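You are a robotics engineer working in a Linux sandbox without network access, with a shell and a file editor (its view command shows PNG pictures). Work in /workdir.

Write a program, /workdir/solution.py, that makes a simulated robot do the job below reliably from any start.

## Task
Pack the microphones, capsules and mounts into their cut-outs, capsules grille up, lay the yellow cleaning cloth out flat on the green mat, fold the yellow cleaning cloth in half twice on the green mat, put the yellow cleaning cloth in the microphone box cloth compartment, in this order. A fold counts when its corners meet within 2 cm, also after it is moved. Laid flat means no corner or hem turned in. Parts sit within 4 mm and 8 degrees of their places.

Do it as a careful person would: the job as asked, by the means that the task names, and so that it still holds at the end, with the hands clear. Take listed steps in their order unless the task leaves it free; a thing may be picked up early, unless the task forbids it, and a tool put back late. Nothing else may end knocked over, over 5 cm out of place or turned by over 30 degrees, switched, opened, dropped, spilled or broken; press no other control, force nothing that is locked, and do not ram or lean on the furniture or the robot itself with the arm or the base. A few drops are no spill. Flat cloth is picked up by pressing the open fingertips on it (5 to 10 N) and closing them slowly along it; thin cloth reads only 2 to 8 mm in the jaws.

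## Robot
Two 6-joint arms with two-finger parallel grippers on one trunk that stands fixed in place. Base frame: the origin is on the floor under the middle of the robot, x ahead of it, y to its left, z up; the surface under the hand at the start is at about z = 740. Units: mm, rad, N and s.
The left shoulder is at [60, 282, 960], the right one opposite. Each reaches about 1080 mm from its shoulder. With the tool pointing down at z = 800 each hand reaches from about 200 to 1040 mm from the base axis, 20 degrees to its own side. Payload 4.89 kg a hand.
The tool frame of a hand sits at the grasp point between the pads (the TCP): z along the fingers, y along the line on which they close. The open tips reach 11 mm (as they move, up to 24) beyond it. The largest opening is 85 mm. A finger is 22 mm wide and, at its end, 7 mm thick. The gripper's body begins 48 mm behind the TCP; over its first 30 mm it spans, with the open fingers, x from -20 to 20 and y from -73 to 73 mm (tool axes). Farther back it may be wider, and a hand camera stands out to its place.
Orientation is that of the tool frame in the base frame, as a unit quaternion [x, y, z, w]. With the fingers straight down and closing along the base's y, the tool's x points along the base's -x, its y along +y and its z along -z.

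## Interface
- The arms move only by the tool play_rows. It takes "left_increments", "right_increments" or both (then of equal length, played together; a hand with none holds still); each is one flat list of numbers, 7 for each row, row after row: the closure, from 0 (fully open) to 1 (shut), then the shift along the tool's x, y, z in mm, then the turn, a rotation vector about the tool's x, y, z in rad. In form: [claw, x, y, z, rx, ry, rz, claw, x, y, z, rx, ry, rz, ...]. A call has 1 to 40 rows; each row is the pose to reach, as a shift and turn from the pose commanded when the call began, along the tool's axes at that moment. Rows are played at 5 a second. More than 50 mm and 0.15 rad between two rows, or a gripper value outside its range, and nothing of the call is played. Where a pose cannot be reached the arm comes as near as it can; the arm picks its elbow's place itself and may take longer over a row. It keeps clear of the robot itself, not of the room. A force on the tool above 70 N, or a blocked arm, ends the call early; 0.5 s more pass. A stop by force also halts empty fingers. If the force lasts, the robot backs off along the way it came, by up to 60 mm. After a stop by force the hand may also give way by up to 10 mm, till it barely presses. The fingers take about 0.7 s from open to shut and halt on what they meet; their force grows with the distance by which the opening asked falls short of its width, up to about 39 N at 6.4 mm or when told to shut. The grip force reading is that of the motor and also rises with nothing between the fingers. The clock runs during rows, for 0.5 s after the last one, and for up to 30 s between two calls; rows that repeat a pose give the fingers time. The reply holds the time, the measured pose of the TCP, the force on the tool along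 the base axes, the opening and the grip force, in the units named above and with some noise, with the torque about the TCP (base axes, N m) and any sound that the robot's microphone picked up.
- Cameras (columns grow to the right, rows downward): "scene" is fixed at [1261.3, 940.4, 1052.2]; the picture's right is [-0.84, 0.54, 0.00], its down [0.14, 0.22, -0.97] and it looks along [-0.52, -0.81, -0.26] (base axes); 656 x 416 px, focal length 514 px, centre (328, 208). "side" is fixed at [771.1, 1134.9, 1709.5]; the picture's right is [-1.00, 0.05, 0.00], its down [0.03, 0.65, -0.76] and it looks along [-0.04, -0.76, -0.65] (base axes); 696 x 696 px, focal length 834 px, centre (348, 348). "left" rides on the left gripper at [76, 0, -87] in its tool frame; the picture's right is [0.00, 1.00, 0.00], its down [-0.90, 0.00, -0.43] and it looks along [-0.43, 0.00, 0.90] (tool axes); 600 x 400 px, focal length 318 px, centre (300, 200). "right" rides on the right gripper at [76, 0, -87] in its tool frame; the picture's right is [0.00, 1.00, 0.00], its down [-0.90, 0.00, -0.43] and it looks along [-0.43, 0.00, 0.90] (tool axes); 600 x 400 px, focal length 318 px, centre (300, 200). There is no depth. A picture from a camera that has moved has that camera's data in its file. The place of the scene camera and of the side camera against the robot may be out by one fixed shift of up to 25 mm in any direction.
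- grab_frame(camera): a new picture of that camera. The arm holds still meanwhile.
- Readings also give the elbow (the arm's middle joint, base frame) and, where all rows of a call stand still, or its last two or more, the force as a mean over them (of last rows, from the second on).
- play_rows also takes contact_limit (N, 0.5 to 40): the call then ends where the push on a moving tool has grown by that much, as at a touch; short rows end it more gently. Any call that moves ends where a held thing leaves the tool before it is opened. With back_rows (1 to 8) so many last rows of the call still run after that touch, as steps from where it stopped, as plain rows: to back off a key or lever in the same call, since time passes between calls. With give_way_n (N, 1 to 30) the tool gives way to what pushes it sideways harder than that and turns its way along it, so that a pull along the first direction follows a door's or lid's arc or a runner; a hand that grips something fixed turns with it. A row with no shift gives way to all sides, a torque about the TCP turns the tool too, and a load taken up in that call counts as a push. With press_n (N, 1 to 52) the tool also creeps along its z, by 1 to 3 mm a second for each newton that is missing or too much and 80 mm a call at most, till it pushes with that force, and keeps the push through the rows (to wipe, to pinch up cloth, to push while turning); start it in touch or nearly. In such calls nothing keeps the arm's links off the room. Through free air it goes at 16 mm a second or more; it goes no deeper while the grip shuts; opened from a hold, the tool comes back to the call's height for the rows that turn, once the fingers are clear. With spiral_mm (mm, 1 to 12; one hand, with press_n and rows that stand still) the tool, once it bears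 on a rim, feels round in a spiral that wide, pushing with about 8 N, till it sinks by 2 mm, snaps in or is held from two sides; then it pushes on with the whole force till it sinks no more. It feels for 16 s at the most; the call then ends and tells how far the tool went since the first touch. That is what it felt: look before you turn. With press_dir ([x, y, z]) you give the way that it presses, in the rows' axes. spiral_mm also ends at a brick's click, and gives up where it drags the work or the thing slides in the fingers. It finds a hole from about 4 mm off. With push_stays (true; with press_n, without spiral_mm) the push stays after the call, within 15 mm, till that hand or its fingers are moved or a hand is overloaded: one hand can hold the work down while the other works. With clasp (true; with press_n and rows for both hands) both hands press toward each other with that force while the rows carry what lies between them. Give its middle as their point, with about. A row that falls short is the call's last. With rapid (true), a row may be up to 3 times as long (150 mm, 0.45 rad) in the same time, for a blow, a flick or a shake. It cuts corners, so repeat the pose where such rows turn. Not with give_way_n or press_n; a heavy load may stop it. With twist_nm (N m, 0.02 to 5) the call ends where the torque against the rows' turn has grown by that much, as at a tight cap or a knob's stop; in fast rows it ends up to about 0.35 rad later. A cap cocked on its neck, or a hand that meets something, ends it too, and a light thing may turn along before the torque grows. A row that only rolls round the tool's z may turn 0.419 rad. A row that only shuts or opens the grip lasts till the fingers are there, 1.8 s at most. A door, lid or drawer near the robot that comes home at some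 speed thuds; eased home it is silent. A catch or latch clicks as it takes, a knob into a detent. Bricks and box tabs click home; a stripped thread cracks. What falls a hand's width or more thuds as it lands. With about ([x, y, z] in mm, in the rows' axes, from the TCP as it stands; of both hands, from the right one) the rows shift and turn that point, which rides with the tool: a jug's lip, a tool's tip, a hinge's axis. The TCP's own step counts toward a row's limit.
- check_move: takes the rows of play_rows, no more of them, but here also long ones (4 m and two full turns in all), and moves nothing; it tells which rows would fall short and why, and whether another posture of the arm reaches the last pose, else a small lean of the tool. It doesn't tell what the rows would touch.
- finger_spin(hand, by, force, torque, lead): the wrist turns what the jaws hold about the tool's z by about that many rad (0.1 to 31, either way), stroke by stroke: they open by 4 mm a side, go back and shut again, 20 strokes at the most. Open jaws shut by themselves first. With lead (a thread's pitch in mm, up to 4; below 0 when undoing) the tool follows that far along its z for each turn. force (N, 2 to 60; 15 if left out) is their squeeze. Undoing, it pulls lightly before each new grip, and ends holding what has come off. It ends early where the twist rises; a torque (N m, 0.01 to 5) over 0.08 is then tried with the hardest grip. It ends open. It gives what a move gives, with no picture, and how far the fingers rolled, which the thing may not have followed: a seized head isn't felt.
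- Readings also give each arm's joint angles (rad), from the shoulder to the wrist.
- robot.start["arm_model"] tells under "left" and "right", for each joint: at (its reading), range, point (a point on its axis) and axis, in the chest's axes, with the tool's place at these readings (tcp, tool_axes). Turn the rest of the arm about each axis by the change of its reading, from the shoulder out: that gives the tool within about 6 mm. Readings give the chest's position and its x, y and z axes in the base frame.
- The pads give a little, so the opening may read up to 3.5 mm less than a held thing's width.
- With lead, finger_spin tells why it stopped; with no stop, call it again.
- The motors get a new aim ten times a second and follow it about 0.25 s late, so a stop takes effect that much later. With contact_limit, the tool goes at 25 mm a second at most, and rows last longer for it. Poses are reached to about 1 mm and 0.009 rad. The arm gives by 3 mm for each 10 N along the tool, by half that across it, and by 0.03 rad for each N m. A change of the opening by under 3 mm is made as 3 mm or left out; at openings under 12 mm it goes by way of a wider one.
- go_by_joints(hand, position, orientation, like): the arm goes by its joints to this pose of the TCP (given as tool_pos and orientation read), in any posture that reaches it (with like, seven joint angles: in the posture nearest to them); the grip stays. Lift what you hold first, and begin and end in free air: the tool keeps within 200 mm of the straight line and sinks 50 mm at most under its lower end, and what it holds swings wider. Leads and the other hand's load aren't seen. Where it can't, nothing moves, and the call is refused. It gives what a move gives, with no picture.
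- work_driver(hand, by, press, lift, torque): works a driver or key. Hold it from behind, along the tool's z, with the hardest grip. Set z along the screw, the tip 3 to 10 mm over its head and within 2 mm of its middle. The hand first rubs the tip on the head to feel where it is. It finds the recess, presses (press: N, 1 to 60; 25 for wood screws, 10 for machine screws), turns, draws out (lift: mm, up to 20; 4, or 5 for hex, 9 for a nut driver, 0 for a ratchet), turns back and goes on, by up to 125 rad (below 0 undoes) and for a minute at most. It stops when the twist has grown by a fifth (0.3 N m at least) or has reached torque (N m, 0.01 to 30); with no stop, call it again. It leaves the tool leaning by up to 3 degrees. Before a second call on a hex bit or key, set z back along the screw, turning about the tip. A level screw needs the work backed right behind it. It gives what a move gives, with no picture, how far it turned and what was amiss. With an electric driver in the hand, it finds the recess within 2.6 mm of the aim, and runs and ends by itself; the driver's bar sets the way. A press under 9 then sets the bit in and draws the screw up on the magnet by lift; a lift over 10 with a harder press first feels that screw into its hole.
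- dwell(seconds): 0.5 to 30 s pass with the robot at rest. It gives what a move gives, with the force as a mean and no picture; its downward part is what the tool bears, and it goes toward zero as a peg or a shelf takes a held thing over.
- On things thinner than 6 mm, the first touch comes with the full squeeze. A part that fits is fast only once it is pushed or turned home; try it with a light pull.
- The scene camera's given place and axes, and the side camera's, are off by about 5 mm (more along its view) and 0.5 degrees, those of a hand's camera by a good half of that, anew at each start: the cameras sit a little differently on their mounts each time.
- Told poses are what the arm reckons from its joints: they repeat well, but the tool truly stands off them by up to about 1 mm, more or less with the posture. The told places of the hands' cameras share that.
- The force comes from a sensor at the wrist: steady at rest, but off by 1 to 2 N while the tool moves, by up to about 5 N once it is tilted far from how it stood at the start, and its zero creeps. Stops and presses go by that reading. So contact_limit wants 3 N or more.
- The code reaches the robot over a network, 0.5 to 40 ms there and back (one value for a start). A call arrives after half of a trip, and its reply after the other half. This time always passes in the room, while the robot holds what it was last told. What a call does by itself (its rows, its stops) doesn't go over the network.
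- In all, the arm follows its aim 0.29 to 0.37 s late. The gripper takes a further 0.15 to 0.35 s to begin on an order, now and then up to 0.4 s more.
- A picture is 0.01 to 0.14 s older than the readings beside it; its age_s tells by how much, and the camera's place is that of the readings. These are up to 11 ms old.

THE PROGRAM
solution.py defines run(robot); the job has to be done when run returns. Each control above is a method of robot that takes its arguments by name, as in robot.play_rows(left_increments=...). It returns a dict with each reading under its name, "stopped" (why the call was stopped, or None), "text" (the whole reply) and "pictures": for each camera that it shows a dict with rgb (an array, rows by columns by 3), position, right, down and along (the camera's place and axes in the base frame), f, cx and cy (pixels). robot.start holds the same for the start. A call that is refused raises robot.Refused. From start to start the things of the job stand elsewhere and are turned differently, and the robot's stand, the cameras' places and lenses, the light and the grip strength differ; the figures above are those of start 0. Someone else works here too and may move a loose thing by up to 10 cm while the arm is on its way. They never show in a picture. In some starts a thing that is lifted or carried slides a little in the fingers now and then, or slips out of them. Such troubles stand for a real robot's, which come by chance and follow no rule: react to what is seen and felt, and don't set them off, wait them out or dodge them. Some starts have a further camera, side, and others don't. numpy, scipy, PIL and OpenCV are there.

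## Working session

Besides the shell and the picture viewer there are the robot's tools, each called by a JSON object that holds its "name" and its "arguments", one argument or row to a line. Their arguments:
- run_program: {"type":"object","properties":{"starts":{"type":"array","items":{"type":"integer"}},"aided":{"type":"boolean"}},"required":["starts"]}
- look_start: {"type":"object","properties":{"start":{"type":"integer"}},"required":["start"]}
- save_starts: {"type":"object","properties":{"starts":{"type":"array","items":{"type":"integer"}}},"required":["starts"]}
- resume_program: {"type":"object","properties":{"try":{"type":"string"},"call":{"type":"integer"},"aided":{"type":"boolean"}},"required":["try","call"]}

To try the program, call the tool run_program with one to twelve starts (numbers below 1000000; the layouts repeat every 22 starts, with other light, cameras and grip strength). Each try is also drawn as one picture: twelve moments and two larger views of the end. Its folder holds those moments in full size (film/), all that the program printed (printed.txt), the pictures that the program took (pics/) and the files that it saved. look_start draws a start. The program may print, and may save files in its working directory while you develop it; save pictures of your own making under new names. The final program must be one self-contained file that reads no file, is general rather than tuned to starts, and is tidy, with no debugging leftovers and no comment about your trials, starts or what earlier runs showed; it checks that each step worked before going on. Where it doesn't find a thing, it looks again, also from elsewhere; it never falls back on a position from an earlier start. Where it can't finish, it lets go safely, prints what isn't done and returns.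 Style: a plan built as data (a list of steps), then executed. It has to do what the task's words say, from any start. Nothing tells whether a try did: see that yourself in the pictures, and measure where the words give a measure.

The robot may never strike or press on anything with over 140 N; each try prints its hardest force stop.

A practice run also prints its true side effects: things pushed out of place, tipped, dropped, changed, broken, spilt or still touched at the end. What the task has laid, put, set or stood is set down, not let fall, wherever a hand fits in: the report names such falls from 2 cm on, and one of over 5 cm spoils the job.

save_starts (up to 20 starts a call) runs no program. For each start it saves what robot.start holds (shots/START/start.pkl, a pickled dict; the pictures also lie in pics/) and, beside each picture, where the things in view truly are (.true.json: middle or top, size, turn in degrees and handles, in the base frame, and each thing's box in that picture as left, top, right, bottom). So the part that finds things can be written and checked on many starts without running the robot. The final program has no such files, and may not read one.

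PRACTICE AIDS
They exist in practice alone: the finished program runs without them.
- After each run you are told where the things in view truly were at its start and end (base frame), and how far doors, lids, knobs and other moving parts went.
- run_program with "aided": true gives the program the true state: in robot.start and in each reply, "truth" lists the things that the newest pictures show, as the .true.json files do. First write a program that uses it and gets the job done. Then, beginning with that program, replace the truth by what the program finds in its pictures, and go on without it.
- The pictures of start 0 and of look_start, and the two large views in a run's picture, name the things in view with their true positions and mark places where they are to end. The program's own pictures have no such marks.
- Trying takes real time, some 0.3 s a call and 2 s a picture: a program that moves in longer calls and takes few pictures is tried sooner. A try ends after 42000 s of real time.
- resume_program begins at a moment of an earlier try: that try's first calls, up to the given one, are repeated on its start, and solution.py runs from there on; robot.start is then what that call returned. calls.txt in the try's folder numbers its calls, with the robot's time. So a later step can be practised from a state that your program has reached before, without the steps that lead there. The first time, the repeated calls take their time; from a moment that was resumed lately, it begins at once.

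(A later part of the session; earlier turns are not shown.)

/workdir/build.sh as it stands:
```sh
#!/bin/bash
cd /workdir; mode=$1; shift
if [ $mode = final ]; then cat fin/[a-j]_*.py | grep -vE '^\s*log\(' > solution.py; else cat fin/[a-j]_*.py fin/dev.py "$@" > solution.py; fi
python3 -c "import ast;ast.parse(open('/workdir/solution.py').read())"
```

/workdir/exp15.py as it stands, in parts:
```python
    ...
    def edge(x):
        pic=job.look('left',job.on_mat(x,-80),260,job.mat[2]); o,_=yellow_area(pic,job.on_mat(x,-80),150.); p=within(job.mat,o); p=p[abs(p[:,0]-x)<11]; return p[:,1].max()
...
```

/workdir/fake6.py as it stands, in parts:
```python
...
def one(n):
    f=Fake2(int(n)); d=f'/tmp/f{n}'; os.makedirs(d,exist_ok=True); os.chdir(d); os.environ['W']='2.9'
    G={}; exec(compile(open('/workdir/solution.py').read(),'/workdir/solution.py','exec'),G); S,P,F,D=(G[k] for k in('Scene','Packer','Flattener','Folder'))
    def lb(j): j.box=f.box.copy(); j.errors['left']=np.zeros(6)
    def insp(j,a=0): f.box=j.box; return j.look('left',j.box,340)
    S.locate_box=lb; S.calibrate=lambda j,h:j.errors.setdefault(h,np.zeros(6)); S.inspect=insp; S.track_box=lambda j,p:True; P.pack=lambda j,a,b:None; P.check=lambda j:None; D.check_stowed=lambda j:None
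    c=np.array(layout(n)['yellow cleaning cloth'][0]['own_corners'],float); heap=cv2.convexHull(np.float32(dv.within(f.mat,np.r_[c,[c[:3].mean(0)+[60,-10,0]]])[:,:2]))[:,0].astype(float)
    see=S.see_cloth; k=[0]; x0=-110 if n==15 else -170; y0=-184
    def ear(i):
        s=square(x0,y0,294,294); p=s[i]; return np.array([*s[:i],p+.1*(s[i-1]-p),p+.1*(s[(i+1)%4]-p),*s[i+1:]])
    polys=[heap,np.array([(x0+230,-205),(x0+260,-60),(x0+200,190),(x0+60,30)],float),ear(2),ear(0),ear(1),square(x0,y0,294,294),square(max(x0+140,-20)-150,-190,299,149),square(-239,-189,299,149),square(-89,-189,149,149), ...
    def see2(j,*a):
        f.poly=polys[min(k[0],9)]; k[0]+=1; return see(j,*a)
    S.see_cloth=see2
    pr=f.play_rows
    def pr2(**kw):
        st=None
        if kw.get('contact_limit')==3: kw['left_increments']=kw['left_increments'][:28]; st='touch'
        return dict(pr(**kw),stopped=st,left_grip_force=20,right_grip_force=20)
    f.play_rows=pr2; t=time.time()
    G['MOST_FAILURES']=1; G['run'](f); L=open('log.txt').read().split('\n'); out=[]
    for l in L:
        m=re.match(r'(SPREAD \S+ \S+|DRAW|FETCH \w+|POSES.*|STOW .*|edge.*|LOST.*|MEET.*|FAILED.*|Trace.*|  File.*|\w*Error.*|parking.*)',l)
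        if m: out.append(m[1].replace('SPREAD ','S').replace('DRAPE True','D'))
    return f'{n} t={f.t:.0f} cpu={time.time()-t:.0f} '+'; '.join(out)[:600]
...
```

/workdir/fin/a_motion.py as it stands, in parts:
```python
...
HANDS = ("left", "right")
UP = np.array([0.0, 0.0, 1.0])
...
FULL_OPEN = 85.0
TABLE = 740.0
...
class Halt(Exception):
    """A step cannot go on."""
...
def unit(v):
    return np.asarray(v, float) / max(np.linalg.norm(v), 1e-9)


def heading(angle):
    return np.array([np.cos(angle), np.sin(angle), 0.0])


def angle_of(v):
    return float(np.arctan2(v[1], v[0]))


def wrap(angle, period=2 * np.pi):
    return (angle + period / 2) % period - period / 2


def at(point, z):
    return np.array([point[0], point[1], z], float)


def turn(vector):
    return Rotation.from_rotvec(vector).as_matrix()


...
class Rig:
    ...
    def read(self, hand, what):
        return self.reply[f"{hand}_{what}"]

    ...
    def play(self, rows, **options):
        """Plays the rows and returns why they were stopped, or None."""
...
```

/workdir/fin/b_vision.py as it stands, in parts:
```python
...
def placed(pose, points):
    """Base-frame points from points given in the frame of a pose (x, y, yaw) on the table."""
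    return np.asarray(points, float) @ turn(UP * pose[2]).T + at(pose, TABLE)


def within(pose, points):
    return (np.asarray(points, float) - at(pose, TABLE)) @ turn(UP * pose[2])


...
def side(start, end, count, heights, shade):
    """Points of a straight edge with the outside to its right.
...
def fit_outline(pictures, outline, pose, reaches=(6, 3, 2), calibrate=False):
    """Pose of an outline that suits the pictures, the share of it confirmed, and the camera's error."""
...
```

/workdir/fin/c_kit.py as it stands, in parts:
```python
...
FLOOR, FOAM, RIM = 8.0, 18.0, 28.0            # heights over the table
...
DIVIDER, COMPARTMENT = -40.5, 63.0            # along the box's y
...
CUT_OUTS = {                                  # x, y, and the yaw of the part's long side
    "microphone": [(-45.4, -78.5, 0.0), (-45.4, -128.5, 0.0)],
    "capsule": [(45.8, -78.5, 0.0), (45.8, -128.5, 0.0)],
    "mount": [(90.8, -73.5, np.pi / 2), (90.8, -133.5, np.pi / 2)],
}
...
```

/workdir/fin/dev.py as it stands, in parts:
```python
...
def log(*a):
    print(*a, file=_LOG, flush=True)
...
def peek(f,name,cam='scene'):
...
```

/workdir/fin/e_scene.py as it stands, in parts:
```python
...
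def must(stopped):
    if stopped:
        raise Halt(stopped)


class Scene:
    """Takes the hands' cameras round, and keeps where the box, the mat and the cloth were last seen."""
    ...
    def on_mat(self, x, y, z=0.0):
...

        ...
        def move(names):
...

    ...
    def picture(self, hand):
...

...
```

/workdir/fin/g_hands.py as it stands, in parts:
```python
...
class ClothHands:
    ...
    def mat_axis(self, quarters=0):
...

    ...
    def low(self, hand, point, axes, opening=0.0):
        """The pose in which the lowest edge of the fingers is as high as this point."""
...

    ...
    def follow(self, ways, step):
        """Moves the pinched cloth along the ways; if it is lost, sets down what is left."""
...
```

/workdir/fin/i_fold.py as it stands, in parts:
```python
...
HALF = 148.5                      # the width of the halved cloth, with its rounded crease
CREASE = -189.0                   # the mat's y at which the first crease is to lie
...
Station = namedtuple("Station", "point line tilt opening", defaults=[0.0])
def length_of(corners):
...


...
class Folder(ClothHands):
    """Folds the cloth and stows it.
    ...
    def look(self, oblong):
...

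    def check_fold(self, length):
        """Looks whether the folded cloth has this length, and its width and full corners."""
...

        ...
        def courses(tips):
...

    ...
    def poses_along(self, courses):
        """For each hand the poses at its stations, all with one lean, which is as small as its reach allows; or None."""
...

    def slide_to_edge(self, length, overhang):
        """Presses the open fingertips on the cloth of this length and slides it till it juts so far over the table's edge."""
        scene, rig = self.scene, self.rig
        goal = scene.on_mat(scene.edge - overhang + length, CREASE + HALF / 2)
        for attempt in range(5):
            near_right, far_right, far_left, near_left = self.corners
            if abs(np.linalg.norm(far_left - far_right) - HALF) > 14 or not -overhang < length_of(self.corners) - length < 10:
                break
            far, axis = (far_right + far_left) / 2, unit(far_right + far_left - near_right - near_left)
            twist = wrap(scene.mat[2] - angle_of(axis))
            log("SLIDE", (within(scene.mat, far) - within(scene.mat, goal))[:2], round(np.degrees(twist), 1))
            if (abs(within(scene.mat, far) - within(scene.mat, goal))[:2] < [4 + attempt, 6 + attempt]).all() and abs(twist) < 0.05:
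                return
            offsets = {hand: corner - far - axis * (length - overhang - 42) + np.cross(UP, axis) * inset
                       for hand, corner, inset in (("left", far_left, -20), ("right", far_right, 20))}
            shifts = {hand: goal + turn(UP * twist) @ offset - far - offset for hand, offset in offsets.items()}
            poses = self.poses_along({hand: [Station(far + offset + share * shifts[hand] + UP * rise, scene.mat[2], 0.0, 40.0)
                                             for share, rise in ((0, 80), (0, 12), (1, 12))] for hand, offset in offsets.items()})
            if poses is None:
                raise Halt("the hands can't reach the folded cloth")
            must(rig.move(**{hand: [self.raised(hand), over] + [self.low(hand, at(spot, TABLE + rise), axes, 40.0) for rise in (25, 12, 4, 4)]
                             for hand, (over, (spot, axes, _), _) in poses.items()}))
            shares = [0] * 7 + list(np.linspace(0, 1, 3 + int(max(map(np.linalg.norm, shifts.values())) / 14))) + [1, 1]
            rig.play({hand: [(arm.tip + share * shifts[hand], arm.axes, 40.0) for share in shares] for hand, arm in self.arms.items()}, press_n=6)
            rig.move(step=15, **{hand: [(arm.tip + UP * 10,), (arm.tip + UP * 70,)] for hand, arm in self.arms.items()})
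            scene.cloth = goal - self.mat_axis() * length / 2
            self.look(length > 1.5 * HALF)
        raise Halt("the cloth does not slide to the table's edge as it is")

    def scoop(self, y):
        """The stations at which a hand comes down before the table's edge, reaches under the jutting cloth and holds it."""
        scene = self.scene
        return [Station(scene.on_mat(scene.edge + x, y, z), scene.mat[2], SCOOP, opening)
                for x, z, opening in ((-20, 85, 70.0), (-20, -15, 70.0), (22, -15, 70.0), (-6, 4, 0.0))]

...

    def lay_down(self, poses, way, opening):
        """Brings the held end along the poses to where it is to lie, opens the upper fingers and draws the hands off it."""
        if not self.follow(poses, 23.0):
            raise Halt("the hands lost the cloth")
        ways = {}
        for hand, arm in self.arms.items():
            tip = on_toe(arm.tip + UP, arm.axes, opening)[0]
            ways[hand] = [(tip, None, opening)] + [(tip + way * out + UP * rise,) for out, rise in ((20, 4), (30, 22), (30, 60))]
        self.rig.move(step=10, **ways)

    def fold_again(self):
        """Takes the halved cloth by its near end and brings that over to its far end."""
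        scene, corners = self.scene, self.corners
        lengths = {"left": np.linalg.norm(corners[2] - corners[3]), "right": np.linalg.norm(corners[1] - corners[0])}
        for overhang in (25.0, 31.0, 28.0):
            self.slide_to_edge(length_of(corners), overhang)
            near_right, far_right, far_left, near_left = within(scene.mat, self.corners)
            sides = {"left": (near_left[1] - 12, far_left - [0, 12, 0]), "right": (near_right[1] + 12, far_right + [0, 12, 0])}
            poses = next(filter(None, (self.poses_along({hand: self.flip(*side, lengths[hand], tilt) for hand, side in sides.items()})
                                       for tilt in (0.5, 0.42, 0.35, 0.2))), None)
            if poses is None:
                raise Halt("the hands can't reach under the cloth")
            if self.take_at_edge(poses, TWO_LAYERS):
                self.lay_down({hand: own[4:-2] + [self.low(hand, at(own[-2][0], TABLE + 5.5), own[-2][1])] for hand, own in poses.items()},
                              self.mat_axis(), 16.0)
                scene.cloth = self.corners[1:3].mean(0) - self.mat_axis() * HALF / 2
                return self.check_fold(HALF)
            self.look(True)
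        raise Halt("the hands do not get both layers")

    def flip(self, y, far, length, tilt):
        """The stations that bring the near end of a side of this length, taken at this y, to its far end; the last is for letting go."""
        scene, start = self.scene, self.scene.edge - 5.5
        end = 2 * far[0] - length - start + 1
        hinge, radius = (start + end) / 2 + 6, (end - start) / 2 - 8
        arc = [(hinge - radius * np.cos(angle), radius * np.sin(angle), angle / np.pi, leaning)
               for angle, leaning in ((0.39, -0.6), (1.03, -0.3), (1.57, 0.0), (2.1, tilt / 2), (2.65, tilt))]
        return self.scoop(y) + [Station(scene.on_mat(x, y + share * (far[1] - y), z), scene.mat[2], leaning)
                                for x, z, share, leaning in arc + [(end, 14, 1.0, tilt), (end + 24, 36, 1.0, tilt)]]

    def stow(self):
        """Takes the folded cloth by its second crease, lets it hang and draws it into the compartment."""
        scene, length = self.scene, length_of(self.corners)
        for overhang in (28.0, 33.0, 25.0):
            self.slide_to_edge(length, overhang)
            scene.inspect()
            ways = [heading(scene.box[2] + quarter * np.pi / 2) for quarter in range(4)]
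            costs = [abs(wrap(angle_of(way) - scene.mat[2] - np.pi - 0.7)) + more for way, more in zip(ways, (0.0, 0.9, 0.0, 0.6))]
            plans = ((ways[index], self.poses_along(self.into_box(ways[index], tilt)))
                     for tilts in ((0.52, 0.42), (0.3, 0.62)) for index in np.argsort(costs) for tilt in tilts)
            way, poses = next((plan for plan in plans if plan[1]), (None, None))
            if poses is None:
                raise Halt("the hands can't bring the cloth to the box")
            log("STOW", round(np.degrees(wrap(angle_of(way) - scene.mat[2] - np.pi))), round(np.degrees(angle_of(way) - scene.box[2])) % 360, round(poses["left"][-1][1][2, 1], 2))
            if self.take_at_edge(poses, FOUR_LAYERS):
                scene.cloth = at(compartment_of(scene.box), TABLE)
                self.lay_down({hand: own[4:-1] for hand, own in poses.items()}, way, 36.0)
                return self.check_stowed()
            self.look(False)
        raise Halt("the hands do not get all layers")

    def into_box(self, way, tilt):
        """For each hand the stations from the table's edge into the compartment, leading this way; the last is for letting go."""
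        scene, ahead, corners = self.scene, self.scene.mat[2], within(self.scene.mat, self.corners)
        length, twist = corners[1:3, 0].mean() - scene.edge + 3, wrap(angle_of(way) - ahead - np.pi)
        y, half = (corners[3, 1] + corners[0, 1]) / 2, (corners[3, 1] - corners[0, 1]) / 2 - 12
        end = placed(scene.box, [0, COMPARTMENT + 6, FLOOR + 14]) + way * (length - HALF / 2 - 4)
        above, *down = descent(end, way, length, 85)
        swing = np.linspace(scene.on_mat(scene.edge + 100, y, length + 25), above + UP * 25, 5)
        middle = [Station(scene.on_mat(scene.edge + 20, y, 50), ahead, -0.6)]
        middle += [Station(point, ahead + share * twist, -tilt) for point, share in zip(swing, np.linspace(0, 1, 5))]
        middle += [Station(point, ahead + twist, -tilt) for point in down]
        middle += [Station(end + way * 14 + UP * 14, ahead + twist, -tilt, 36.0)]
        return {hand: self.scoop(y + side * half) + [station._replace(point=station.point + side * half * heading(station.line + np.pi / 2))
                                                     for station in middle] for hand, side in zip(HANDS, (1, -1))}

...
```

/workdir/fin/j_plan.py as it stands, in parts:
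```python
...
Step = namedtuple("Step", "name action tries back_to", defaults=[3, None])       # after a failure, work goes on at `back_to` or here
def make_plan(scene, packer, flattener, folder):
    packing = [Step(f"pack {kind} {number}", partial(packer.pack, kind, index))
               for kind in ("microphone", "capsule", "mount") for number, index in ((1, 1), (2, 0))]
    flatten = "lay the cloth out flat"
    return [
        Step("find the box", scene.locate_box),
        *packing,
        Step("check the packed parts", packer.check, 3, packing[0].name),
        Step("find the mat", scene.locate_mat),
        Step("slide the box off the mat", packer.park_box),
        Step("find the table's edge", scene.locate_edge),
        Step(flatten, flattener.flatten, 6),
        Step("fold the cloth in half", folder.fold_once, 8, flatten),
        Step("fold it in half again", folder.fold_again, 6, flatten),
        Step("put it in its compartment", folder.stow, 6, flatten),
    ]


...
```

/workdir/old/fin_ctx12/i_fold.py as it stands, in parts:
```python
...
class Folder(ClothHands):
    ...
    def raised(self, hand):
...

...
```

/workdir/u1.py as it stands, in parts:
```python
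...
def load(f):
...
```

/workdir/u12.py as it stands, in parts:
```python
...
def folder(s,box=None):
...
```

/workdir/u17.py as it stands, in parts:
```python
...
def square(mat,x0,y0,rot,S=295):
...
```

```bash
cd /workdir; grep -n "" runs/045_start2283/log.txt | sed -n '292,420p' | cut -c1-260; grep -E "calib|^mat|parking|^edge|^track" runs/045_start2283/log.txt | tail -12; sed -n 255,353p fin/f_pack.py
```

```text
292:  #192 pic p047 left [[594, 248, 744], [817, 57, 741], [1009, 259, 742], [798, 456, 749]] 0.96 750.0
293:STAGE {'name': 'look', 'pic': 47, 't': 409.8, 'true': [[-157.0, -199.0, 4.0], [136.0, -177.0, 1.0], [129.0, 102.0, 2.0], [-159.0, 92.0, 9.0]], 'open': 0.96, 'top': 10.0, 'spread': 415.0, 'spread3': 415.0, 'area': 1.018, 'quad': [[-157.0, -201.0], [134.0, -
294:STEP fold the cloth in half
295:  #193 t=414.8 n=19 l [891.6, 351.8, 764.8] F[0.3, 0.4, 0.3] o40.0 g0.1 r [710.9, 159.9, 764.2] F[0.7, 0.9, 0.5] o39.7 g0.0
296:  #194 t=418.9 n=11 l [891.7, 351.7, 765.1] F[0.0, 0.9, 8.9] o8.0 g0.8 r [710.9, 160.4, 764.6] F[1.6, 0.8, 6.5] o7.0 g0.6
297:  #195 t=420.2 n=1 l [892.1, 351.3, 765.1] F[0.1, -0.3, 8.5] o1.9 g20.6 r [711.5, 160.1, 764.7] F[0.7, 1.1, 6.3] o1.9 g24.9
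298:  #196 t=421.5 n=3 l [890.5, 352.0, 774.3] F[0.1, -0.1, -0.1] o1.9 g19.5 r [710.7, 160.0, 774.7] F[0.9, 0.8, -0.4] o1.9 g25.0
299:PINCH 0 1 {'left': (1.9, 19.5, 0), 'right': (1.9, 25.0, 0)}
300:  #197 t=427.1 n=24 l [746.7, 395.0, 922.4] F[0.3, 0.0, -0.1] o1.9 g20.2 r [920.2, 196.5, 915.1] F[0.9, 1.6, 0.2] o1.9 g25.1
301:  #198 t=430.4 n=13 l [614.7, 263.3, 769.4] F[0.2, 0.3, 0.3] o1.9 g20.4 r [802.9, 74.4, 769.1] F[0.8, 1.2, -0.1] o1.9 g25.5
302:  #199 t=434.1 n=12 l [589.4, 237.9, 844.0] F[-0.7, 0.6, -0.3] o16.0 g0.1 r [776.8, 49.2, 843.2] F[0.7, 0.3, -0.7] o16.0 g0.1
303:  #200 t=438.8 n=20 l [759.3, 218.0, 1005.8] F[-0.5, 0.0, 0.1] o85.1 g0.0 r [397.8, -377.0, 1062.5] F[1.4, 0.6, 0.0] o85.1 g0.1
304:  #201 pic p048 left [[907, 156, 747], [898, 166, 749], [697, 368, 744], [697, 361, 741]] 0.5 749.0
305:STAGE {'name': 'fold1', 'pic': 48, 't': 438.8, 'true': [[130.0, -43.0, 7.0], [116.0, -43.0, 9.0], [-169.0, -42.0, 4.0], [-164.0, -47.0, 1.0]], 'open': 0.5, 'top': 9.0, 'spread': 298.0, 'spread3': 298.0, 'area': 0.521, 'quad': [[-169.0, -190.0], [131.0, -18
306:MEASURED [ 2.8 -1.   1.8  0.5] [0.3, 1.1, -0.7, 2.0]
307:STEP fold it in half again
308:SLIDE [69.7 -0.5] -0.1
309:POSES [0.22, 0.15]
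310:  #202 t=445.8 n=29 l [731.1, 310.5, 768.6] F[-0.1, -0.2, 0.7] o39.0 g0.0 r [652.3, 227.6, 766.9] F[1.0, 0.1, 0.6] o40.0 g0.1
311:  #203 t=449.7 n=16 l [682.3, 359.2, 765.2] F[0.5, -1.9, 6.9] o39.0 g0.9 r [604.6, 277.6, 764.1] F[2.4, -1.2, 7.3] o40.6 g1.1
312:  #204 t=451.4 n=5 l [681.7, 359.8, 832.6] F[-0.3, 0.3, 0.1] o39.0 g0.0 r [604.6, 277.8, 830.3] F[0.2, 0.4, -0.7] o40.0 g0.0
313:  #205 t=452.8 n=2 l [716.4, 420.9, 862.2] F[-0.4, 0.4, 0.4] o39.0 g0.1 r [569.3, 216.9, 860.2] F[0.8, 0.3, 0.1] o40.0 g0.0
314:  #206 t=458.7 n=26 l [708.9, 267.9, 1003.5] F[-0.4, 0.6, -0.1] o85.1 g0.0 r [400.2, -378.9, 1058.9] F[0.5, 0.4, 0.0] o84.8 g0.1
315:  #207 pic p049 left [[858, 205, 747], [850, 215, 749], [649, 417, 736], [653, 403, 727]] 0.49 749.0
316:STAGE {'name': 'fold1', 'pic': 49, 't': 458.7, 'true': [[60.0, -43.0, 7.0], [48.0, -42.0, 9.0], [-237.0, -41.0, -4.0], [-224.0, -48.0, -13.0]], 'open': 0.49, 'top': 9.0, 'spread': 298.0, 'spread3': 298.0, 'area': 0.51, 'quad': [[-233.0, -189.0], [62.0, -18
317:SLIDE [0.3 0.9] -0.3
318:POSES [0.34, 0.5]
319:  #208 t=465.5 n=27 l [627.1, 415.2, 740.0] F[-2.2, 1.5, -0.4] o69.4 g0.0 r [536.4, 325.8, 736.8] F[2.9, 2.8, 0.7] o71.7 g0.1
320:  #209 t=467.2 n=5 l [655.5, 386.2, 740.7] F[-2.2, 1.5, -0.7] o69.4 g0.0 r [565.2, 297.2, 736.2] F[2.4, 3.1, 0.5] o71.7 g0.0
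321:  #210 t=470.1 n=11 l [635.4, 403.2, 762.5] F[-1.9, 1.3, -0.1] o6.4 g0.1 r [544.0, 312.8, 757.7] F[3.0, 2.8, 1.1] o9.0 g0.2
322:  #211 t=475.8 n=1 l [635.3, 403.1, 762.2] F[-1.8, 0.9, 1.4] o1.9 g29.1 r [543.7, 313.0, 758.2] F[2.1, 3.8, 3.0] o1.9 g13.8
323:EDGE [(1.9, 29.1), (1.9, 13.8)]
324:  #212 pic p050 left [[858, 205, 747], [850, 215, 749], [652, 412, 757], [655, 400, 748]] 0.49 757.0
325:PEEK gripped 50 [[60.0, -43.0, 7.0], [48.0, -42.0, 9.0], [-232.0, -42.0, 17.0], [-221.0, -49.0, 8.0]] sp 292.0 [[-220.0, -54.0, 7.0], [-221.0, -177.0, 7.0]] [1.9, 1.9]
326:  #213 t=480.6 n=20 l [840.3, 200.7, 773.2] F[0.6, -0.1, 1.4] o1.9 g28.3 r [751.8, 106.7, 768.1] F[-0.2, 1.4, -0.6] o1.9 g14.8
327:  #214 pic p051 left [[860, 204, 741], [852, 214, 744], [850, 217, 765], [841, 216, 755]] 0.24 765.0
328:PEEK laid 51 [[63.0, -42.0, 1.0], [50.0, -41.0, 4.0], [46.0, -40.0, 25.0], [41.0, -47.0, 15.0]] sp 29.0 [[40.0, -52.0, 12.0], [45.0, -176.0, 13.0]] [1.9, 1.9]
329:  #215 t=483.5 n=11 l [856.7, 184.8, 836.8] F[0.6, -0.2, -1.4] o16.0 g0.1 r [768.5, 90.5, 832.7] F[0.4, 0.9, -1.4] o16.0 g0.0
330:  #216 t=484.6 n=2 l [890.3, 245.7, 867.6] F[0.7, -0.1, -2.0] o16.0 g0.0 r [733.8, 30.0, 862.1] F[-0.2, 0.9, -1.3] o16.3 g0.1
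331:  #217 t=488.5 n=16 l [769.4, 194.2, 945.4] F[0.2, 0.1, -0.3] o85.1 g0.0 r [400.4, -378.2, 1058.7] F[0.3, 0.9, -0.1] o85.1 g0.0
332:  #218 pic p052 left [[858, 206, 741], [851, 215, 742], [861, 207, 745], [846, 213, 751]] 0.24 763.0
333:STAGE {'name': 'fold2', 'pic': 52, 't': 488.5, 'true': [[60.0, -42.0, 1.0], [48.0, -41.0, 2.0], [61.0, -40.0, 5.0], [46.0, -46.0, 11.0]], 'open': 0.24, 'top': 23.0, 'spread': 16.0, 'spread3': 17.0, 'area': 0.259, 'quad': [[-86.0, -189.0], [61.0, -188.0], [
334:MEASURED [-1.   0.6  0.4 -0.6] [2.3, 0.6, 0.2, 1.4]
335:STEP put it in its compartment
336:SLIDE [155.1   1.4] -0.8
337:POSES [0.22, 0.16]
338:  #219 t=493.8 n=21 l [795.1, 249.3, 767.9] F[-0.1, 0.2, 0.7] o39.7 g0.1 r [711.5, 169.2, 765.2] F[1.2, 0.5, 2.6] o40.0 g0.2
339:  #220 t=499.1 n=23 l [685.6, 357.0, 766.3] F[0.9, -1.1, 5.3] o40.3 g0.8 r [601.7, 279.0, 765.0] F[1.9, -1.4, 6.0] o40.0 g0.1
340:  #221 t=500.8 n=5 l [685.3, 357.5, 833.5] F[-0.2, 0.1, -0.2] o39.7 g0.0 r [600.9, 278.7, 832.0] F[0.8, 0.3, -0.6] o40.0 g0.1
341:  #222 t=502.1 n=2 l [720.4, 418.4, 863.5] F[-0.6, 0.1, 0.2] o39.7 g0.1 r [566.1, 217.7, 862.1] F[0.8, 0.6, 0.1] o39.7 g0.1
342:  #223 t=506.4 n=18 l [659.0, 302.3, 943.2] F[0.5, -0.3, -0.5] o85.1 g0.1 r [400.9, -379.4, 1059.6] F[1.1, 1.2, -0.1] o85.1 g0.1
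343:  #224 pic p053 left [[749, 313, 741], [741, 323, 742], [751, 314, 745], [737, 321, 751]] 0.26 753.0
344:STAGE {'name': 'fold2', 'pic': 53, 't': 506.4, 'true': [[-93.0, -44.0, 1.0], [-106.0, -42.0, 2.0], [-92.0, -42.0, 5.0], [-107.0, -47.0, 11.0]], 'open': 0.26, 'top': 13.0, 'spread': 16.0, 'spread3': 18.0, 'area': 0.25, 'quad': [[-234.0, -188.0], [-93.0, -19
345:SLIDE [ 1.2 -0.5] -0.2
346:  #225 t=509.6 n=11 l [519.0, 1.0, 1020.1] F[0.4, -0.1, -0.4] o85.1 g0.0
347:  #226 pic p054 left [[749, 313, 741], [741, 323, 742], [751, 314, 745], [737, 321, 751]] 0.26 753.0
348:track [-0.1 -0.3] 0.22 0.78
349:POSES [0.27, 0.21]
350:STOW -5 180 -0.5
351:  #227 t=515.0 n=21 l [633.0, 418.2, 739.2] F[-2.3, 0.9, 0.8] o71.0 g0.1 r [540.4, 328.1, 738.1] F[2.6, 2.9, 0.6] o70.4 g0.0
352:  #228 t=516.7 n=5 l [661.6, 390.0, 738.9] F[-2.4, 0.8, 0.6] o71.0 g0.0 r [568.8, 299.9, 738.2] F[2.8, 3.6, 0.9] o70.4 g0.0
353:  #229 t=519.6 n=11 l [644.7, 409.7, 760.9] F[-2.6, 0.8, 1.0] o11.2 g13.2 r [549.3, 317.6, 760.2] F[2.9, 3.1, 1.0] o8.3 g0.1
354:  #230 t=521.0 n=1 l [644.7, 409.6, 760.9] F[-2.6, 0.9, 0.8] o9.3 g29.6 r [549.4, 317.6, 760.2] F[3.1, 3.3, 1.2] o2.9 g20.2
355:EDGE [(9.3, 29.6), (2.9, 20.2)]
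356:  #231 pic p055 left [[747, 314, 741], [740, 323, 742], [750, 315, 745], [736, 323, 751]] 0.25 764.0
357:PEEK gripped 55 [[-95.0, -44.0, 1.0], [-106.0, -43.0, 2.0], [-94.0, -42.0, 5.0], [-109.0, -46.0, 11.0]] sp 17.0 [[-220.0, -55.0, 7.0], [-219.0, -176.0, 7.0]] [9.3, 2.9]
358:  #232 t=529.5 n=39 l [569.5, 150.8, 781.8] F[-1.4, -0.2, 1.1] o8.3 g26.4 r [467.8, 66.2, 779.5] F[2.5, 1.6, 1.1] o2.9 g20.6
359:  #233 pic p056 left [[656, 58, 749], [653, 39, 749], [661, 42, 749], [644, 79, 759]] 0.25 788.0
360:PEEK laid 56 [[21.0, -290.0, 9.0], [33.0, -305.0, 9.0], [36.0, -298.0, 9.0], [-2.0, -284.0, 19.0]] sp 42.0 [[-95.0, -292.0, 22.0], [-106.0, -413.0, 22.0]] [8.3, 2.9]
361:  #234 t=532.7 n=12 l [561.0, 161.6, 851.0] F[-1.9, 0.4, 1.2] o36.5 g0.1 r [459.0, 76.6, 848.5] F[2.0, 1.3, 0.6] o35.8 g0.0
362:  #235 t=533.8 n=2 l [595.4, 222.2, 880.8] F[-1.8, 0.6, 1.3] o36.5 g0.1 r [424.0, 16.1, 878.2] F[2.3, 2.1, 0.8] o35.8 g0.0
363:  #236 t=537.5 n=15 l [518.8, 1.1, 1021.1] F[-0.1, 0.4, -0.1] o85.1 g0.0 r [400.8, -379.2, 1059.9] F[0.9, 0.0, 0.0] o85.1 g0.1
364:  #237 pic p057 left [[657, 59, 749], [654, 39, 749], [662, 42, 749], [646, 79, 759]] 0.28 773.0
365:track [-0.1  0.1] -0.02 0.82
366:STOWED [152.  157.9] -16.4 1.01
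367:STAGE {'name': 'stowed', 'pic': 57, 't': 537.5, 'true': [[21.0, -289.0, 9.0], [33.0, -305.0, 9.0], [37.0, -297.0, 9.0], [-0.0, -282.0, 19.0]], 'open': 0.28, 'top': 33.0, 'spread': 41.0, 'spread3': 42.0}
368:STEP slide the box back
369:  #238 t=539.2 n=4 l [519.6, 1.1, 1020.1] F[-0.2, 0.2, 0.0] o85.1 g0.1
370:  #239 pic p058 left [[657, 59, 749], [654, 39, 749], [662, 42, 749], [646, 79, 759]] 0.28 773.0
371:track [-0.3  0.2] -0.03 0.82
372:box miss 219.34112437386997 0.03482780135930177
373:  #240 t=541.7 n=8 l [470.7, -5.0, 842.9] F[0.1, 0.0, 0.1] o85.1 g0.1
374:  #241 pic p059 left [[657, 59, 749], [654, 39, 749], [662, 42, 749], [646, 79, 759]] 0.28 773.0
375:track [0.3 0. ] -0.16 0.78
376:  #242 t=543.5 n=5 l [472.0, -5.8, 815.3] F[0.3, 0.2, 0.2] o24.0 g0.0
377:  #243 t=545.6 n=2 l [471.5, -5.6, 785.4] F[0.2, 0.2, 0.3] o24.0 g0.0
378:  #244 t=547.1 n=1 l [471.7, -5.4, 785.4] F[0.9, 1.0, 0.4] o6.1 g32.6
379:  #245 t=553.7 n=25 l [615.6, 160.1, 782.9] F[-0.3, 0.1, -3.6] o6.1 g32.4
380:  #246 t=555.9 n=1 l [615.7, 160.0, 784.1] F[0.5, 0.2, 0.2] o24.0 g0.0
381:  #247 t=557.2 n=3 l [615.6, 160.0, 818.9] F[-0.1, 0.0, -0.3] o24.0 g0.1
382:  #248 t=559.7 n=9 l [606.1, 125.0, 1060.6] F[0.1, 0.1, -0.4] o85.1 g0.0
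383:  #249 pic p060 left [[801, 224, 749], [798, 204, 749], [806, 207, 749], [790, 243, 759]] 0.28 774.0
384:track [ 0.8 -0.6] -0.36 0.77
385:box miss 1.0066236721572352 0.35918371960948264
386:STEP clear the hands
387:  #250 t=562.7 n=11 l [399.5, 377.2, 1063.3] F[0.1, 0.4, 0.2] o85.1 g0.1
mat [845.7 278.3   5.5] 0.918918918918919
track [-0.1  0. ] -0.07 0.72
parking [ -60.7 -424.1] [ 218.5 -143.4 -164.9    0. ]
track [-0.3  0.2] -0.05 0.72
track [0.1 0.5] -0.04 0.73
track [-0.2 -0.5] -0.2 0.79
edge -214.0
track [-0.1 -0.3] 0.22 0.78
track [-0.1  0.1] -0.02 0.82
track [-0.3  0.2] -0.03 0.82
track [0.3 0. ] -0.16 0.78
track [ 0.8 -0.6] -0.36 0.77
        if self.rig.move(step=2, options={"contact_limit": 3}, **{hand: [(at(top, TABLE + part.level + 12),)]}):
            self.rig.move(step=3, **{hand: [(arm.tip + 16 * way - 1.5 * UP,), (arm.tip + 28 * way + UP,)]})
        self.let_go(hand, 0.0)

    def insert(self, hand, tip, axes, shy):
        """Lowers the held part into its cut-out, feeling round for it; tells whether it went in."""
        arm, depth = self.arms[hand], FOAM - FLOOR
        self.rig.move(step=10, hold=2, options={"contact_limit": 5}, **{hand: [(tip + UP * (depth + 4), axes)]})
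        arm.sync(self.rig.reply)
        for x, y in PROBES:
            goal = tip + 0.9 * (x * unit(at(axes[:, 0], 0)) + y * axes[:, 1])
            if x or y:
                self.rig.move(hold=1, **{hand: [(arm.tip + UP * 2.5,), (at(goal, arm.tip[2] + 2.5), axes)]})
            self.rig.move(step=1.2, options={"contact_limit": 3.5}, **{hand: [(at(goal, arm.tip[2] - 0.5), axes), (goal + UP * shy,)]})
            log("probe", x, y, np.array(self.rig.read(hand, "tool_pos")) + TIP * axes[:, 2] - tip, self.rig.read(hand, "ft_torque"))
            if arm.tip[2] - tip[2] < depth - 3.5:
                return True
        return False

    def let_go(self, hand, opening):
        arm = self.arms[hand]
        self.rig.move(**{hand: [(None, None, opening)]})
        self.rig.move(step=15, **{hand: [(at(arm.tip, max(arm.tip[2], TABLE + 55)),)]})

    # ------------------------------------------------------------ moving the box

    def parking(self):
        """The nearest pose for the box, over bare table, that leaves the mat free and the compartment within reach."""
        scene, bare = self.scene, False
        for y in (-500, -230):
            chart, seen = bare_table(scene.look("right", scene.on_mat(100, y), 520, scene.mat[2] + np.pi / 2), scene.mat, scene.box)
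            bare = bare | seen
        solid = ndimage.binary_opening(~bare, np.ones((2, 1))) | ndimage.binary_opening(~bare, np.ones((1, 2)))
        room = np.float32(chart.scale * ndimage.distance_transform_edt(~ndimage.binary_propagation(solid, mask=~bare)))
        rim = np.array(rectangle((0, 0), BOX_HALF, 0, 25, (0, 0), "red"))[:, :3] * [1, 1, 0]
        shifts = np.array([scene.on_mat(x, y) - scene.on_mat(0, 0) for x in range(-300, 451, 15) for y in range(-330, 100, 8)])

        def swept(points, twist, share=1.0):
            return placed(scene.box + [0, 0, twist], points) + share * shifts[:, None]

        def crowding(rims, margin):
            return 20 * np.maximum(margin - sample(room, chart.cell(rims)), 0).sum(1)

        choices = []
        for twist in np.radians(np.arange(-90, 91, 5)):
            turning = [placed(scene.box + [0, 0, share * twist], rim) for share in (0.25, 0.5, 0.75, 1.0)]
            cost = (np.linalg.norm(shifts, axis=1) + 200 * abs(twist) + crowding(turning, 7).sum()
                    + sum(crowding(swept(rim, twist, share), margin) for share, margin in ((0.33, 9), (0.67, 14), (1.0, 14))))
            x, y, _ = np.moveaxis(within(scene.mat, swept(rim, twist)), 2, 0)
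            cost += 10 * np.maximum(np.minimum(y + 238, 250 - x), 0).max(1)
            middle = swept([[0, COMPARTMENT, 0]], twist)[:, 0, :2]
            cost += 3 * sum(np.maximum(np.linalg.norm(middle - self.arms[hand].base[:2], axis=1) - reach, 0)
                            for hand, reach in zip(HANDS, (740, 820)))
            choices.append((cost.min(), *shifts[cost.argmin(), :2], twist))
        log("parking", within(scene.mat, at(scene.box + min(choices)[1:], 0))[:2], np.array(min(choices)) * [1, 1, 1, 57.3])
        return scene.box + min(choices)[1:]

    def slide_box(self, goal, tolerance, turn_first):
        """Slides the box by its divider to this pose; it is turned on the spot, before or after that."""
        scene = self.scene

        def pose(box):
            return placed(box, [0, DIVIDER, FOAM + 2.5 + 11 * abs(np.sin(lean))]), tool_down(box[2] + side, lean)

        for attempt in range(6):
            scene.inspect(attempt)
            goal = np.r_[goal[:2], scene.box[2] + wrap(goal[2] - scene.box[2])]
            log("box miss", np.linalg.norm((goal - scene.box)[:2]), np.degrees(goal[2] - scene.box[2]))
            if np.linalg.norm((goal - scene.box)[:2]) + 150 * abs(goal[2] - scene.box[2]) < tolerance:
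                return
            between = np.r_[scene.box[:2], goal[2]] if turn_first else np.r_[goal[:2], scene.box[2]]
            path, choices = np.r_[np.linspace(scene.box, between, 4), np.linspace(between, goal, 4)[1:]], []
            for (hand, arm), side, lean in itertools.product(self.arms.items(), (0, np.pi), np.arange(-0.5, 0.51, 0.05)):
                poses = [pose(box) for box in path]
                rolls = np.array([arm.posture(*each)[1] for each in poses])
                if np.ptp(rolls) < 2.5 and all(arm.reaches(tip + UP * rise, axes, 6) for tip, axes in poses for rise in (0, 55)):
                    choices.append((6 * abs(lean) + 0.1 * abs(rolls).max() + 0.8 * (hand not in scene.errors), hand, side, lean))
            if not choices:
                break
            _, hand, side, lean = min(choices)
            tip, axes = pose(scene.box)
            scene.go(hand, at(tip, TABLE + HOVER), axes)
            if hand in scene.errors and not scene.track_box(scene.picture(hand)):
                continue
            if self.grasp(hand, *pose(scene.box), 24.0, 4.5):
                self.rig.move(step=12, hold=1, **{hand: [pose(box) for box in path[1:]]})
                scene.box = goal
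                self.let_go(hand, 24.0)
        raise Halt("the box does not come to its place")

    def park_box(self):
        self.scene.inspect()
        if self.home is None:
            self.home = self.scene.box
        self.slide_box(self.parking(), 15.0, True)

    def return_box(self):
        if self.home is not None:
            self.slide_box(self.home, 8.0, False)
```

```bash
cd /workdir; cp -r fin old/fin_ctx14; python3 - <<'E'
import re
p='fin/i_fold.py'; s=open(p).read()
old=s[s.index("    def slide_to_edge("):s.index("    def scoop(")]
new='''    def slide(self, courses):
        """Presses the open fingertips on the cloth at the first of their stations, and slides it along the others."""
        rig = self.rig
        poses = self.poses_along({hand: [course[0]._replace(point=course[0].point + UP * 68)] + course for hand, course in courses.items()})
        if poses is None:
            raise Halt("the hands can't reach the folded cloth")
        must(rig.move(**{hand: [self.raised(hand), over] + [self.low(hand, at(spot, TABLE + rise), axes, opening) for rise in (25, 12, 4, 4)]
                         for hand, (over, (spot, axes, opening), *_) in poses.items()}))
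        rig.play({hand: [(self.arms[hand].tip + spot - own[1][0], axes, opening) for spot, axes, opening in own[1:2] * 7 + own[1:] + own[-1:] * 2]
                  for hand, own in poses.items()}, press_n=6)
        rig.move(step=15, **{hand: [(self.arms[hand].tip + UP * rise,) for rise in (10, 70)] for hand in poses})

    def slide_to_edge(self, length, overhang):
        """Slides the cloth of this length till it juts so far over the table's edge."""
        scene = self.scene
        goal = scene.on_mat(scene.edge - overhang + length, CREASE + HALF / 2)
        for attempt in range(5):
            near_right, far_right, far_left, near_left = self.corners
            if abs(np.linalg.norm(far_left - far_right) - HALF) > 14 or not -overhang < length_of(self.corners) - length < 10:
                break
            far, axis = (far_right + far_left) / 2, unit(far_right + far_left - near_right - near_left)
            twist = wrap(scene.mat[2] - angle_of(axis))
            log("SLIDE", (within(scene.mat, far) - within(scene.mat, goal))[:2], round(np.degrees(twist), 1))
            if (abs(within(scene.mat, far) - within(scene.mat, goal))[:2] < [4 + attempt, 6 + attempt]).all() and abs(twist) < 0.05:
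                return
            offsets = {hand: corner - far - axis * (length - overhang - 42) + np.cross(UP, axis) * inset + UP * 12
                       for hand, corner, inset in (("left", far_left, -20), ("right", far_right, 20))}
            count = 3 + int(np.linalg.norm(goal - far) / 14 + 8 * abs(twist))
            self.slide({hand: [Station(point, scene.mat[2], 0.0, 40.0) for point in np.linspace(far + offset, goal + turn(UP * twist) @ offset, count)]
                        for hand, offset in offsets.items()})
            scene.cloth = goal - self.mat_axis() * length / 2
            self.look(length > 1.5 * HALF)
        raise Halt("the cloth does not slide to the table's edge as it is")

    def turn_round(self):
        """Turns the folded cloth to the left on the mat, so that its four corners come to the near side."""
        scene, (near_right, far_right, far_left, near_left) = self.scene, self.corners
        start, goal = self.corners.mean(0), scene.on_mat(scene.edge + 115, CREASE + HALF / 2 + 15)
        twist = wrap(scene.mat[2] + np.pi / 2 - angle_of(far_right + far_left - near_right - near_left))
        lines = angle_of(far_left - near_right) + np.linspace(0, twist, 24)
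        self.slide({"left": [Station(middle + 10 * heading(line) + UP * 12, line, 0.0, FULL_OPEN)
                             for middle, line in zip(np.linspace(start, goal, 24), lines)]})
        scene.cloth = goal
        self.check_fold(HALF)

'''
s=s.replace(old,new)
s=s.replace('''                self.lay_down({hand: own[4:-2] + [self.low(hand, at(own[-2][0], TABLE + 5.5), own[-2][1])] for hand, own in poses.items()},
                              self.mat_axis(), 16.0)
''','''                self.bring({hand: own[4:7] for hand, own in poses.items()})
                shifts = self.drift()
                self.bring({hand: [(tip + share * shifts[hand], axes) for share, (tip, axes, _) in zip(
                    (0.5, 0.8, 1.0), own[7:9] + [self.low(hand, at(own[9][0], TABLE + 5.5), own[9][1])])] for hand, own in poses.items()})
                self.release(self.mat_axis(), 16.0)
''')
old=s[s.index("    def lay_down("):s.index("        ways = {}\n        for hand, arm in self.arms.items():\n            tip = on_toe")]
s=s.replace(old,'''    def bring(self, poses):
        if not self.follow(poses, 23.0):
            raise Halt("the hands lost the cloth")

    def release(self, way, opening):
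        """Opens the upper fingers and draws the hands off the cloth's end, this way."""
''')
s=s.replace('''    def flip(self, y, far''','''    def drift(self):
        """For each hand, by how much its goal has shifted as the grip drew at the cloth; seen at the far end, half way through the flip."""
        _, far_right, far_left, near_left = self.corners
        across, back = unit(far_right - far_left)[:2], unit(near_left - far_left)[:2]
        outline = np.array(side(135 * across, 15 * across, 12, (3, 3), "less red") + side(15 * back, 80 * back, 8, (3, 3), "less red"))
        pose, share, _ = fit_outline([self.scene.picture("left")], outline, np.r_[far_left[:2], 0.0], (20, 8, 4, 3))
        moved = {hand: (share > 0.3) * (placed(pose, corner - far_left) - corner) for hand, corner in zip(HANDS, (far_left, far_right))}
        log("DRIFT", round(share, 2), [(m @ turn(UP * self.scene.mat[2]))[:2] for m in moved.values()])
        return {hand: shift + self.mat_axis() * (shift @ self.mat_axis()) for hand, shift in moved.items()}

    def flip(self, y, far''')
s=s.replace('''        """Takes the folded cloth by its second crease, lets it hang and draws it into the compartment."""
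        scene, length = self.scene, length_of(self.corners)
        for overhang in (28.0, 33.0, 25.0):''','''        """Takes the folded cloth by the side with its corners, lets it hang and draws it into the compartment."""
        scene, length = self.scene, length_of(self.corners)
        for overhang in (32.0, 36.0, 29.0):''')
s=s.replace('''                self.lay_down({hand: own[4:-1] for hand, own in poses.items()}, way, 36.0)
''','''                self.bring({hand: own[4:-1] for hand, own in poses.items()})
                self.release(way, 36.0)
''')
s=s.replace('''        y, half = (corners[3, 1] + corners[0, 1]) / 2, (corners[3, 1] - corners[0, 1]) / 2 - 12
        end = placed(scene.box, [0, COMPARTMENT + 6, FLOOR + 14]) + way * (length - HALF / 2 - 4)''','''        y, half = (corners[3, 1] + corners[0, 1]) / 2 + 4, (corners[3, 1] - corners[0, 1]) / 2 - 19
        end = placed(scene.box, [0, COMPARTMENT + 6, FLOOR + 14]) + way * (length - HALF / 2 - 4)''')
open(p,'w').write(s)
p='fin/j_plan.py'; s=open(p).read()
s=s.replace('''        Step("put it in its''','''        Step("turn its corners to the front", folder.turn_round, 6, flatten),
        Step("put it in its''')
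open(p,'w').write(s)
p='fake6.py'; s=open(p).read()
s=s.replace("square(-89,-189,149,149),square(-240,-189,143,149)]","square(-89,-189,149,149),square(-173,-174,149,149),square(-240,-189,143,149)]").replace("min(k[0],9)","min(k[0],10)")
open(p,'w').write(s)
E
./build.sh dev; time OMP_NUM_THREADS=1 python3 fake6.py 0 1 2 3 10 20 17 12; cat xh.py
```

```text
0 t=312 cpu=17 parking [ -55.  -421.1] [ 75.5 -41.7 -62.9   0. ]; edge -213.0; DRAW; S-1 -36; S1 90; S1 0; S-1 0; POSES [0.22, 0.15]; POSES [0.34, 0.5]; POSES [0.12]; POSES [0.22, 0.15]; POSES [0.18, 0.36]; STOW -4 180 0.5
1 t=321 cpu=14 parking [  61.5 -365.4] [143.4 -94.7 -10.  -10. ]; edge -213.0; DRAW; S-1 -36; S1 90; S1 0; S-1 0; POSES [0.22, 0.15]; POSES [0.23, 0.5]; POSES [0.13]; POSES [0.19, 0.2]; POSES [0.2, 0.57]; STOW 91 0 0.5
2 t=323 cpu=14 parking [  -3.7 -373.7] [ 257.6 -166.9  -39.6  -20. ]; edge -213.0; DRAW; S-1 -36; S1 90; S1 0; S-1 0; POSES [0.22, 0.15]; POSES [0.18, 0.5]; POSES [0.13]; POSES [0.19, 0.2]; POSES [0.2, 0.57]; STOW 93 0 0.5
3 t=322 cpu=16 parking [  60.5 -368. ] [ 186.4 -127.3   -0.1   -5. ]; edge -213.0; DRAW; S-1 -36; S1 90; S1 0; S-1 0; POSES [0.22, 0.15]; POSES [0.18, 0.5]; POSES [0.13]; POSES [0.19, 0.2]; POSES [0.2, 0.57]; STOW 93 0 0.5
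10 t=325 cpu=24 parking [ 115.8 -364.7] [288.9 -91.9 -91.9  40. ]; edge -213.0; DRAW; S-1 -36; S1 90; S1 0; S-1 0; POSES [0.22, 0.15]; POSES [0.41, 0.6]; POSES [0.12]; POSES [0.19, 0.2]; POSES [0.17, 0.48]; STOW 92 180 0.5
20 t=315 cpu=16 parking [  87.4 -367.5] [ 92.1 -46.  -24.8  10. ]; edge -213.0; DRAW; S-1 -36; S1 90; S1 0; S-1 0; POSES [0.22, 0.16]; POSES [0.57, 0.65]; POSES [0.12]; POSES [0.22, 0.16]; POSES [0.23, 0.25]; STOW 91 180 0.5
17 t=314 cpu=14 parking [ -45.6 -423.7] [ 220.1 -132.9 -175.4    0. ]; edge -213.0; DRAW; S-1 -36; S1 90; S1 0; S-1 0; POSES [0.22, 0.15]; POSES [0.34, 0.5]; POSES [0.12]; POSES [0.22, 0.15]; POSES [0.18, 0.36]; STOW -5 180 0.5
12 t=1952 cpu=92 parking [ -16.3 -375.3] [ 309.6 -106.7  -43.2  -50. ]; edge -213.0; DRAW; S-1 -36; S1 90; S1 0; S-1 0; POSES [0.22, 0.15]; POSES [0.23, 0.5]; POSES [0.12]; POSES [0.19, 0.2]; FAILED put it in its compartment the hands can't bring the cloth to the box; S1 0; S1 0; S1 0; S1 0; S1 0; S1 0; DRAW; S1 0; S1 0; S1 0; DRAW; S1 0; S1 0; S1 0; DRAW; S1 0; S1 0; S1 0; DRAW; S1 0; S1 0; S1 0; DRAW; S1 0; S1 0; S1 0; DRAW; S1 0; S1 0; S1 0; DRAW; S1 0; S1 0; S1 0; DRAW; S1 0; S1 0; S1 0; DRAW; S1 0; S1 0; S1 0; DRAW; S1 0; S1 0; S1 0; DRAW; S1 0; S1 0; S1 0; DRAW; S1 0; S1 0; S1 0; DRAW; FAILED lay the clo
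All steps are done.
All steps are done.
All steps are done.
All steps are done.
All steps are done.
All steps are done.
All steps are done.
put it in its compartment: the hands can't bring the cloth to the box
lay the cloth out flat: the cloth does not come to lie flat
lay the cloth out flat: the cloth does not come to lie flat
lay the cloth out flat: the cloth does not come to lie flat
lay the cloth out flat: the cloth does not come to lie flat
lay the cloth out flat: the cloth does not come to lie flat
lay the cloth out flat: the cloth does not come to lie flat
Not done: lay the cloth out flat; fold the cloth in half; fold it in half again; turn its corners to the front; put it in its compartment
def setup(robot,box,mat,err):
    sc=Scene(robot); sc.errors['left']=np.r_[err[:3],np.radians(err[3:])]; sc.mat=np.r_[mat[:2],np.radians(mat[2])]; sc.box=np.r_[box[:2],np.radians(box[2])]
    return sc,Folder(sc)
def look(f,l=HALF,w=HALF,h=300.,lev=5.):
    q=quadrangle(f.scene.see_cloth(h,lev,np.pi/2*(l>w+50)),f.scene.mat); log('MEASURED',np.array([c.lengths[0] for c in q]),[round(c.gap,1) for c in q]); return [c.point for c in q]
real	2m24.521s
user	3m23.998s
sys	0m3.463s
```

```bash
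cd /workdir; sed -i 's|y, half = (corners\[3, 1\] + corners\[0, 1\]) / 2 + 4, (corners\[3, 1\] - corners\[0, 1\]) / 2 - 19|y, half = (corners[3, 1] + corners[0, 1]) / 2, (corners[3, 1] - corners[0, 1]) / 2 - 14|' fin/i_fold.py
cat > z1.py <<'E'
def setup(robot,box,mat,err,edge=-214.):
    sc=Scene(robot); sc.errors['left']=np.r_[err[:3],np.radians(err[3:])]; sc.mat=np.r_[mat[:2],np.radians(mat[2])]; sc.box=np.r_[box[:2],np.radians(box[2])]; sc.edge=edge
    sc.packed={(k,i) for k in CUT_OUTS for i in (0,1)}
    return sc,Folder(sc)
_rel=Folder.release
def rel(f,way,o):
    peek(f,'down','scene'); _rel(f,way,o); peek(f,'released','left')
Folder.release=rel
def main(robot):
    sc,f=setup(robot,(502.8,21.5,310.2),(845.7,278.3,-45.0),[-1.5,.4,1.3,-.17,.04,-.3]); sc.cloth=sc.on_mat(-20,-115)
    f.check_fold(2*HALF); f.fold_again(); f.turn_round(); f.stow()
E
./build.sh dev z1.py; grep -n "mat \[" -B2 runs/045_start2283/log.txt | cut -c1-200; python3 - <<'E'
import pickle,numpy as np
d=pickle.load(open('/workdir/runs/045_start2283/p048_left.pkl','rb'))
for t in d['truth']: print({k:v for k,v in t.items() if k in('name','middle','top','turn','turn_deg','size')})
E
sed -n 198,203p runs/045_start2283/calls.txt | cut -c1-150
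```

```text
196-  #123 t=207.4 n=10 l [793.7, 305.9, 1220.6] F[0.0, 0.2, -0.2] o84.8 g0.0
197-  #124 pic p034 left [[1016, 486, 741], [1027, 575, 741], [1042, 712, 745], [973, 564, 741]] 0.27 798.0
198:mat [845.7 278.3   5.5] 0.918918918918919
{'name': 'microphone box', 'size': [250.0, 340.0, 28.0]}
{'name': 'pencil microphone', 'size': [20.0, 20.0, 120.0]}
{'name': 'microphone capsule', 'size': [21.0, 21.0, 28.0]}
{'name': 'swivel mount', 'size': [20.0, 32.0, 33.0]}
{'name': 'pencil microphone', 'size': [20.0, 20.0, 120.0]}
{'name': 'microphone capsule', 'size': [21.0, 21.0, 28.0]}
{'name': 'swivel mount', 'size': [20.0, 32.0, 33.0]}
{'name': 'yellow cleaning cloth'}
{'name': 'green mat', 'top': [845.0, 279.0, 740.0], 'size': [400.0, 370.0]}
{'name': 'microphone box cloth compartment', 'top': [550.0, 62.0, 748.0], 'size': [234.0, 198.0]}
{'name': 'blue jack lead'}
{'name': 'blue jack plug', 'size': [14.0, 14.0, 74.0]}
{'name': 'blue jack plug', 'size': [14.0, 14.0, 74.0]}
{'name': 'red jack lead'}
{'name': 'red jack plug', 'size': [14.0, 14.0, 74.0]}
{'name': 'red jack plug', 'size': [14.0, 14.0, 74.0]}
198 430.4 s play_rows
199 434.1 s play_rows
200 438.8 s play_rows
201 438.9 s grab_frame
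202 445.8 s play_rows
203 449.7 s play_rows
```

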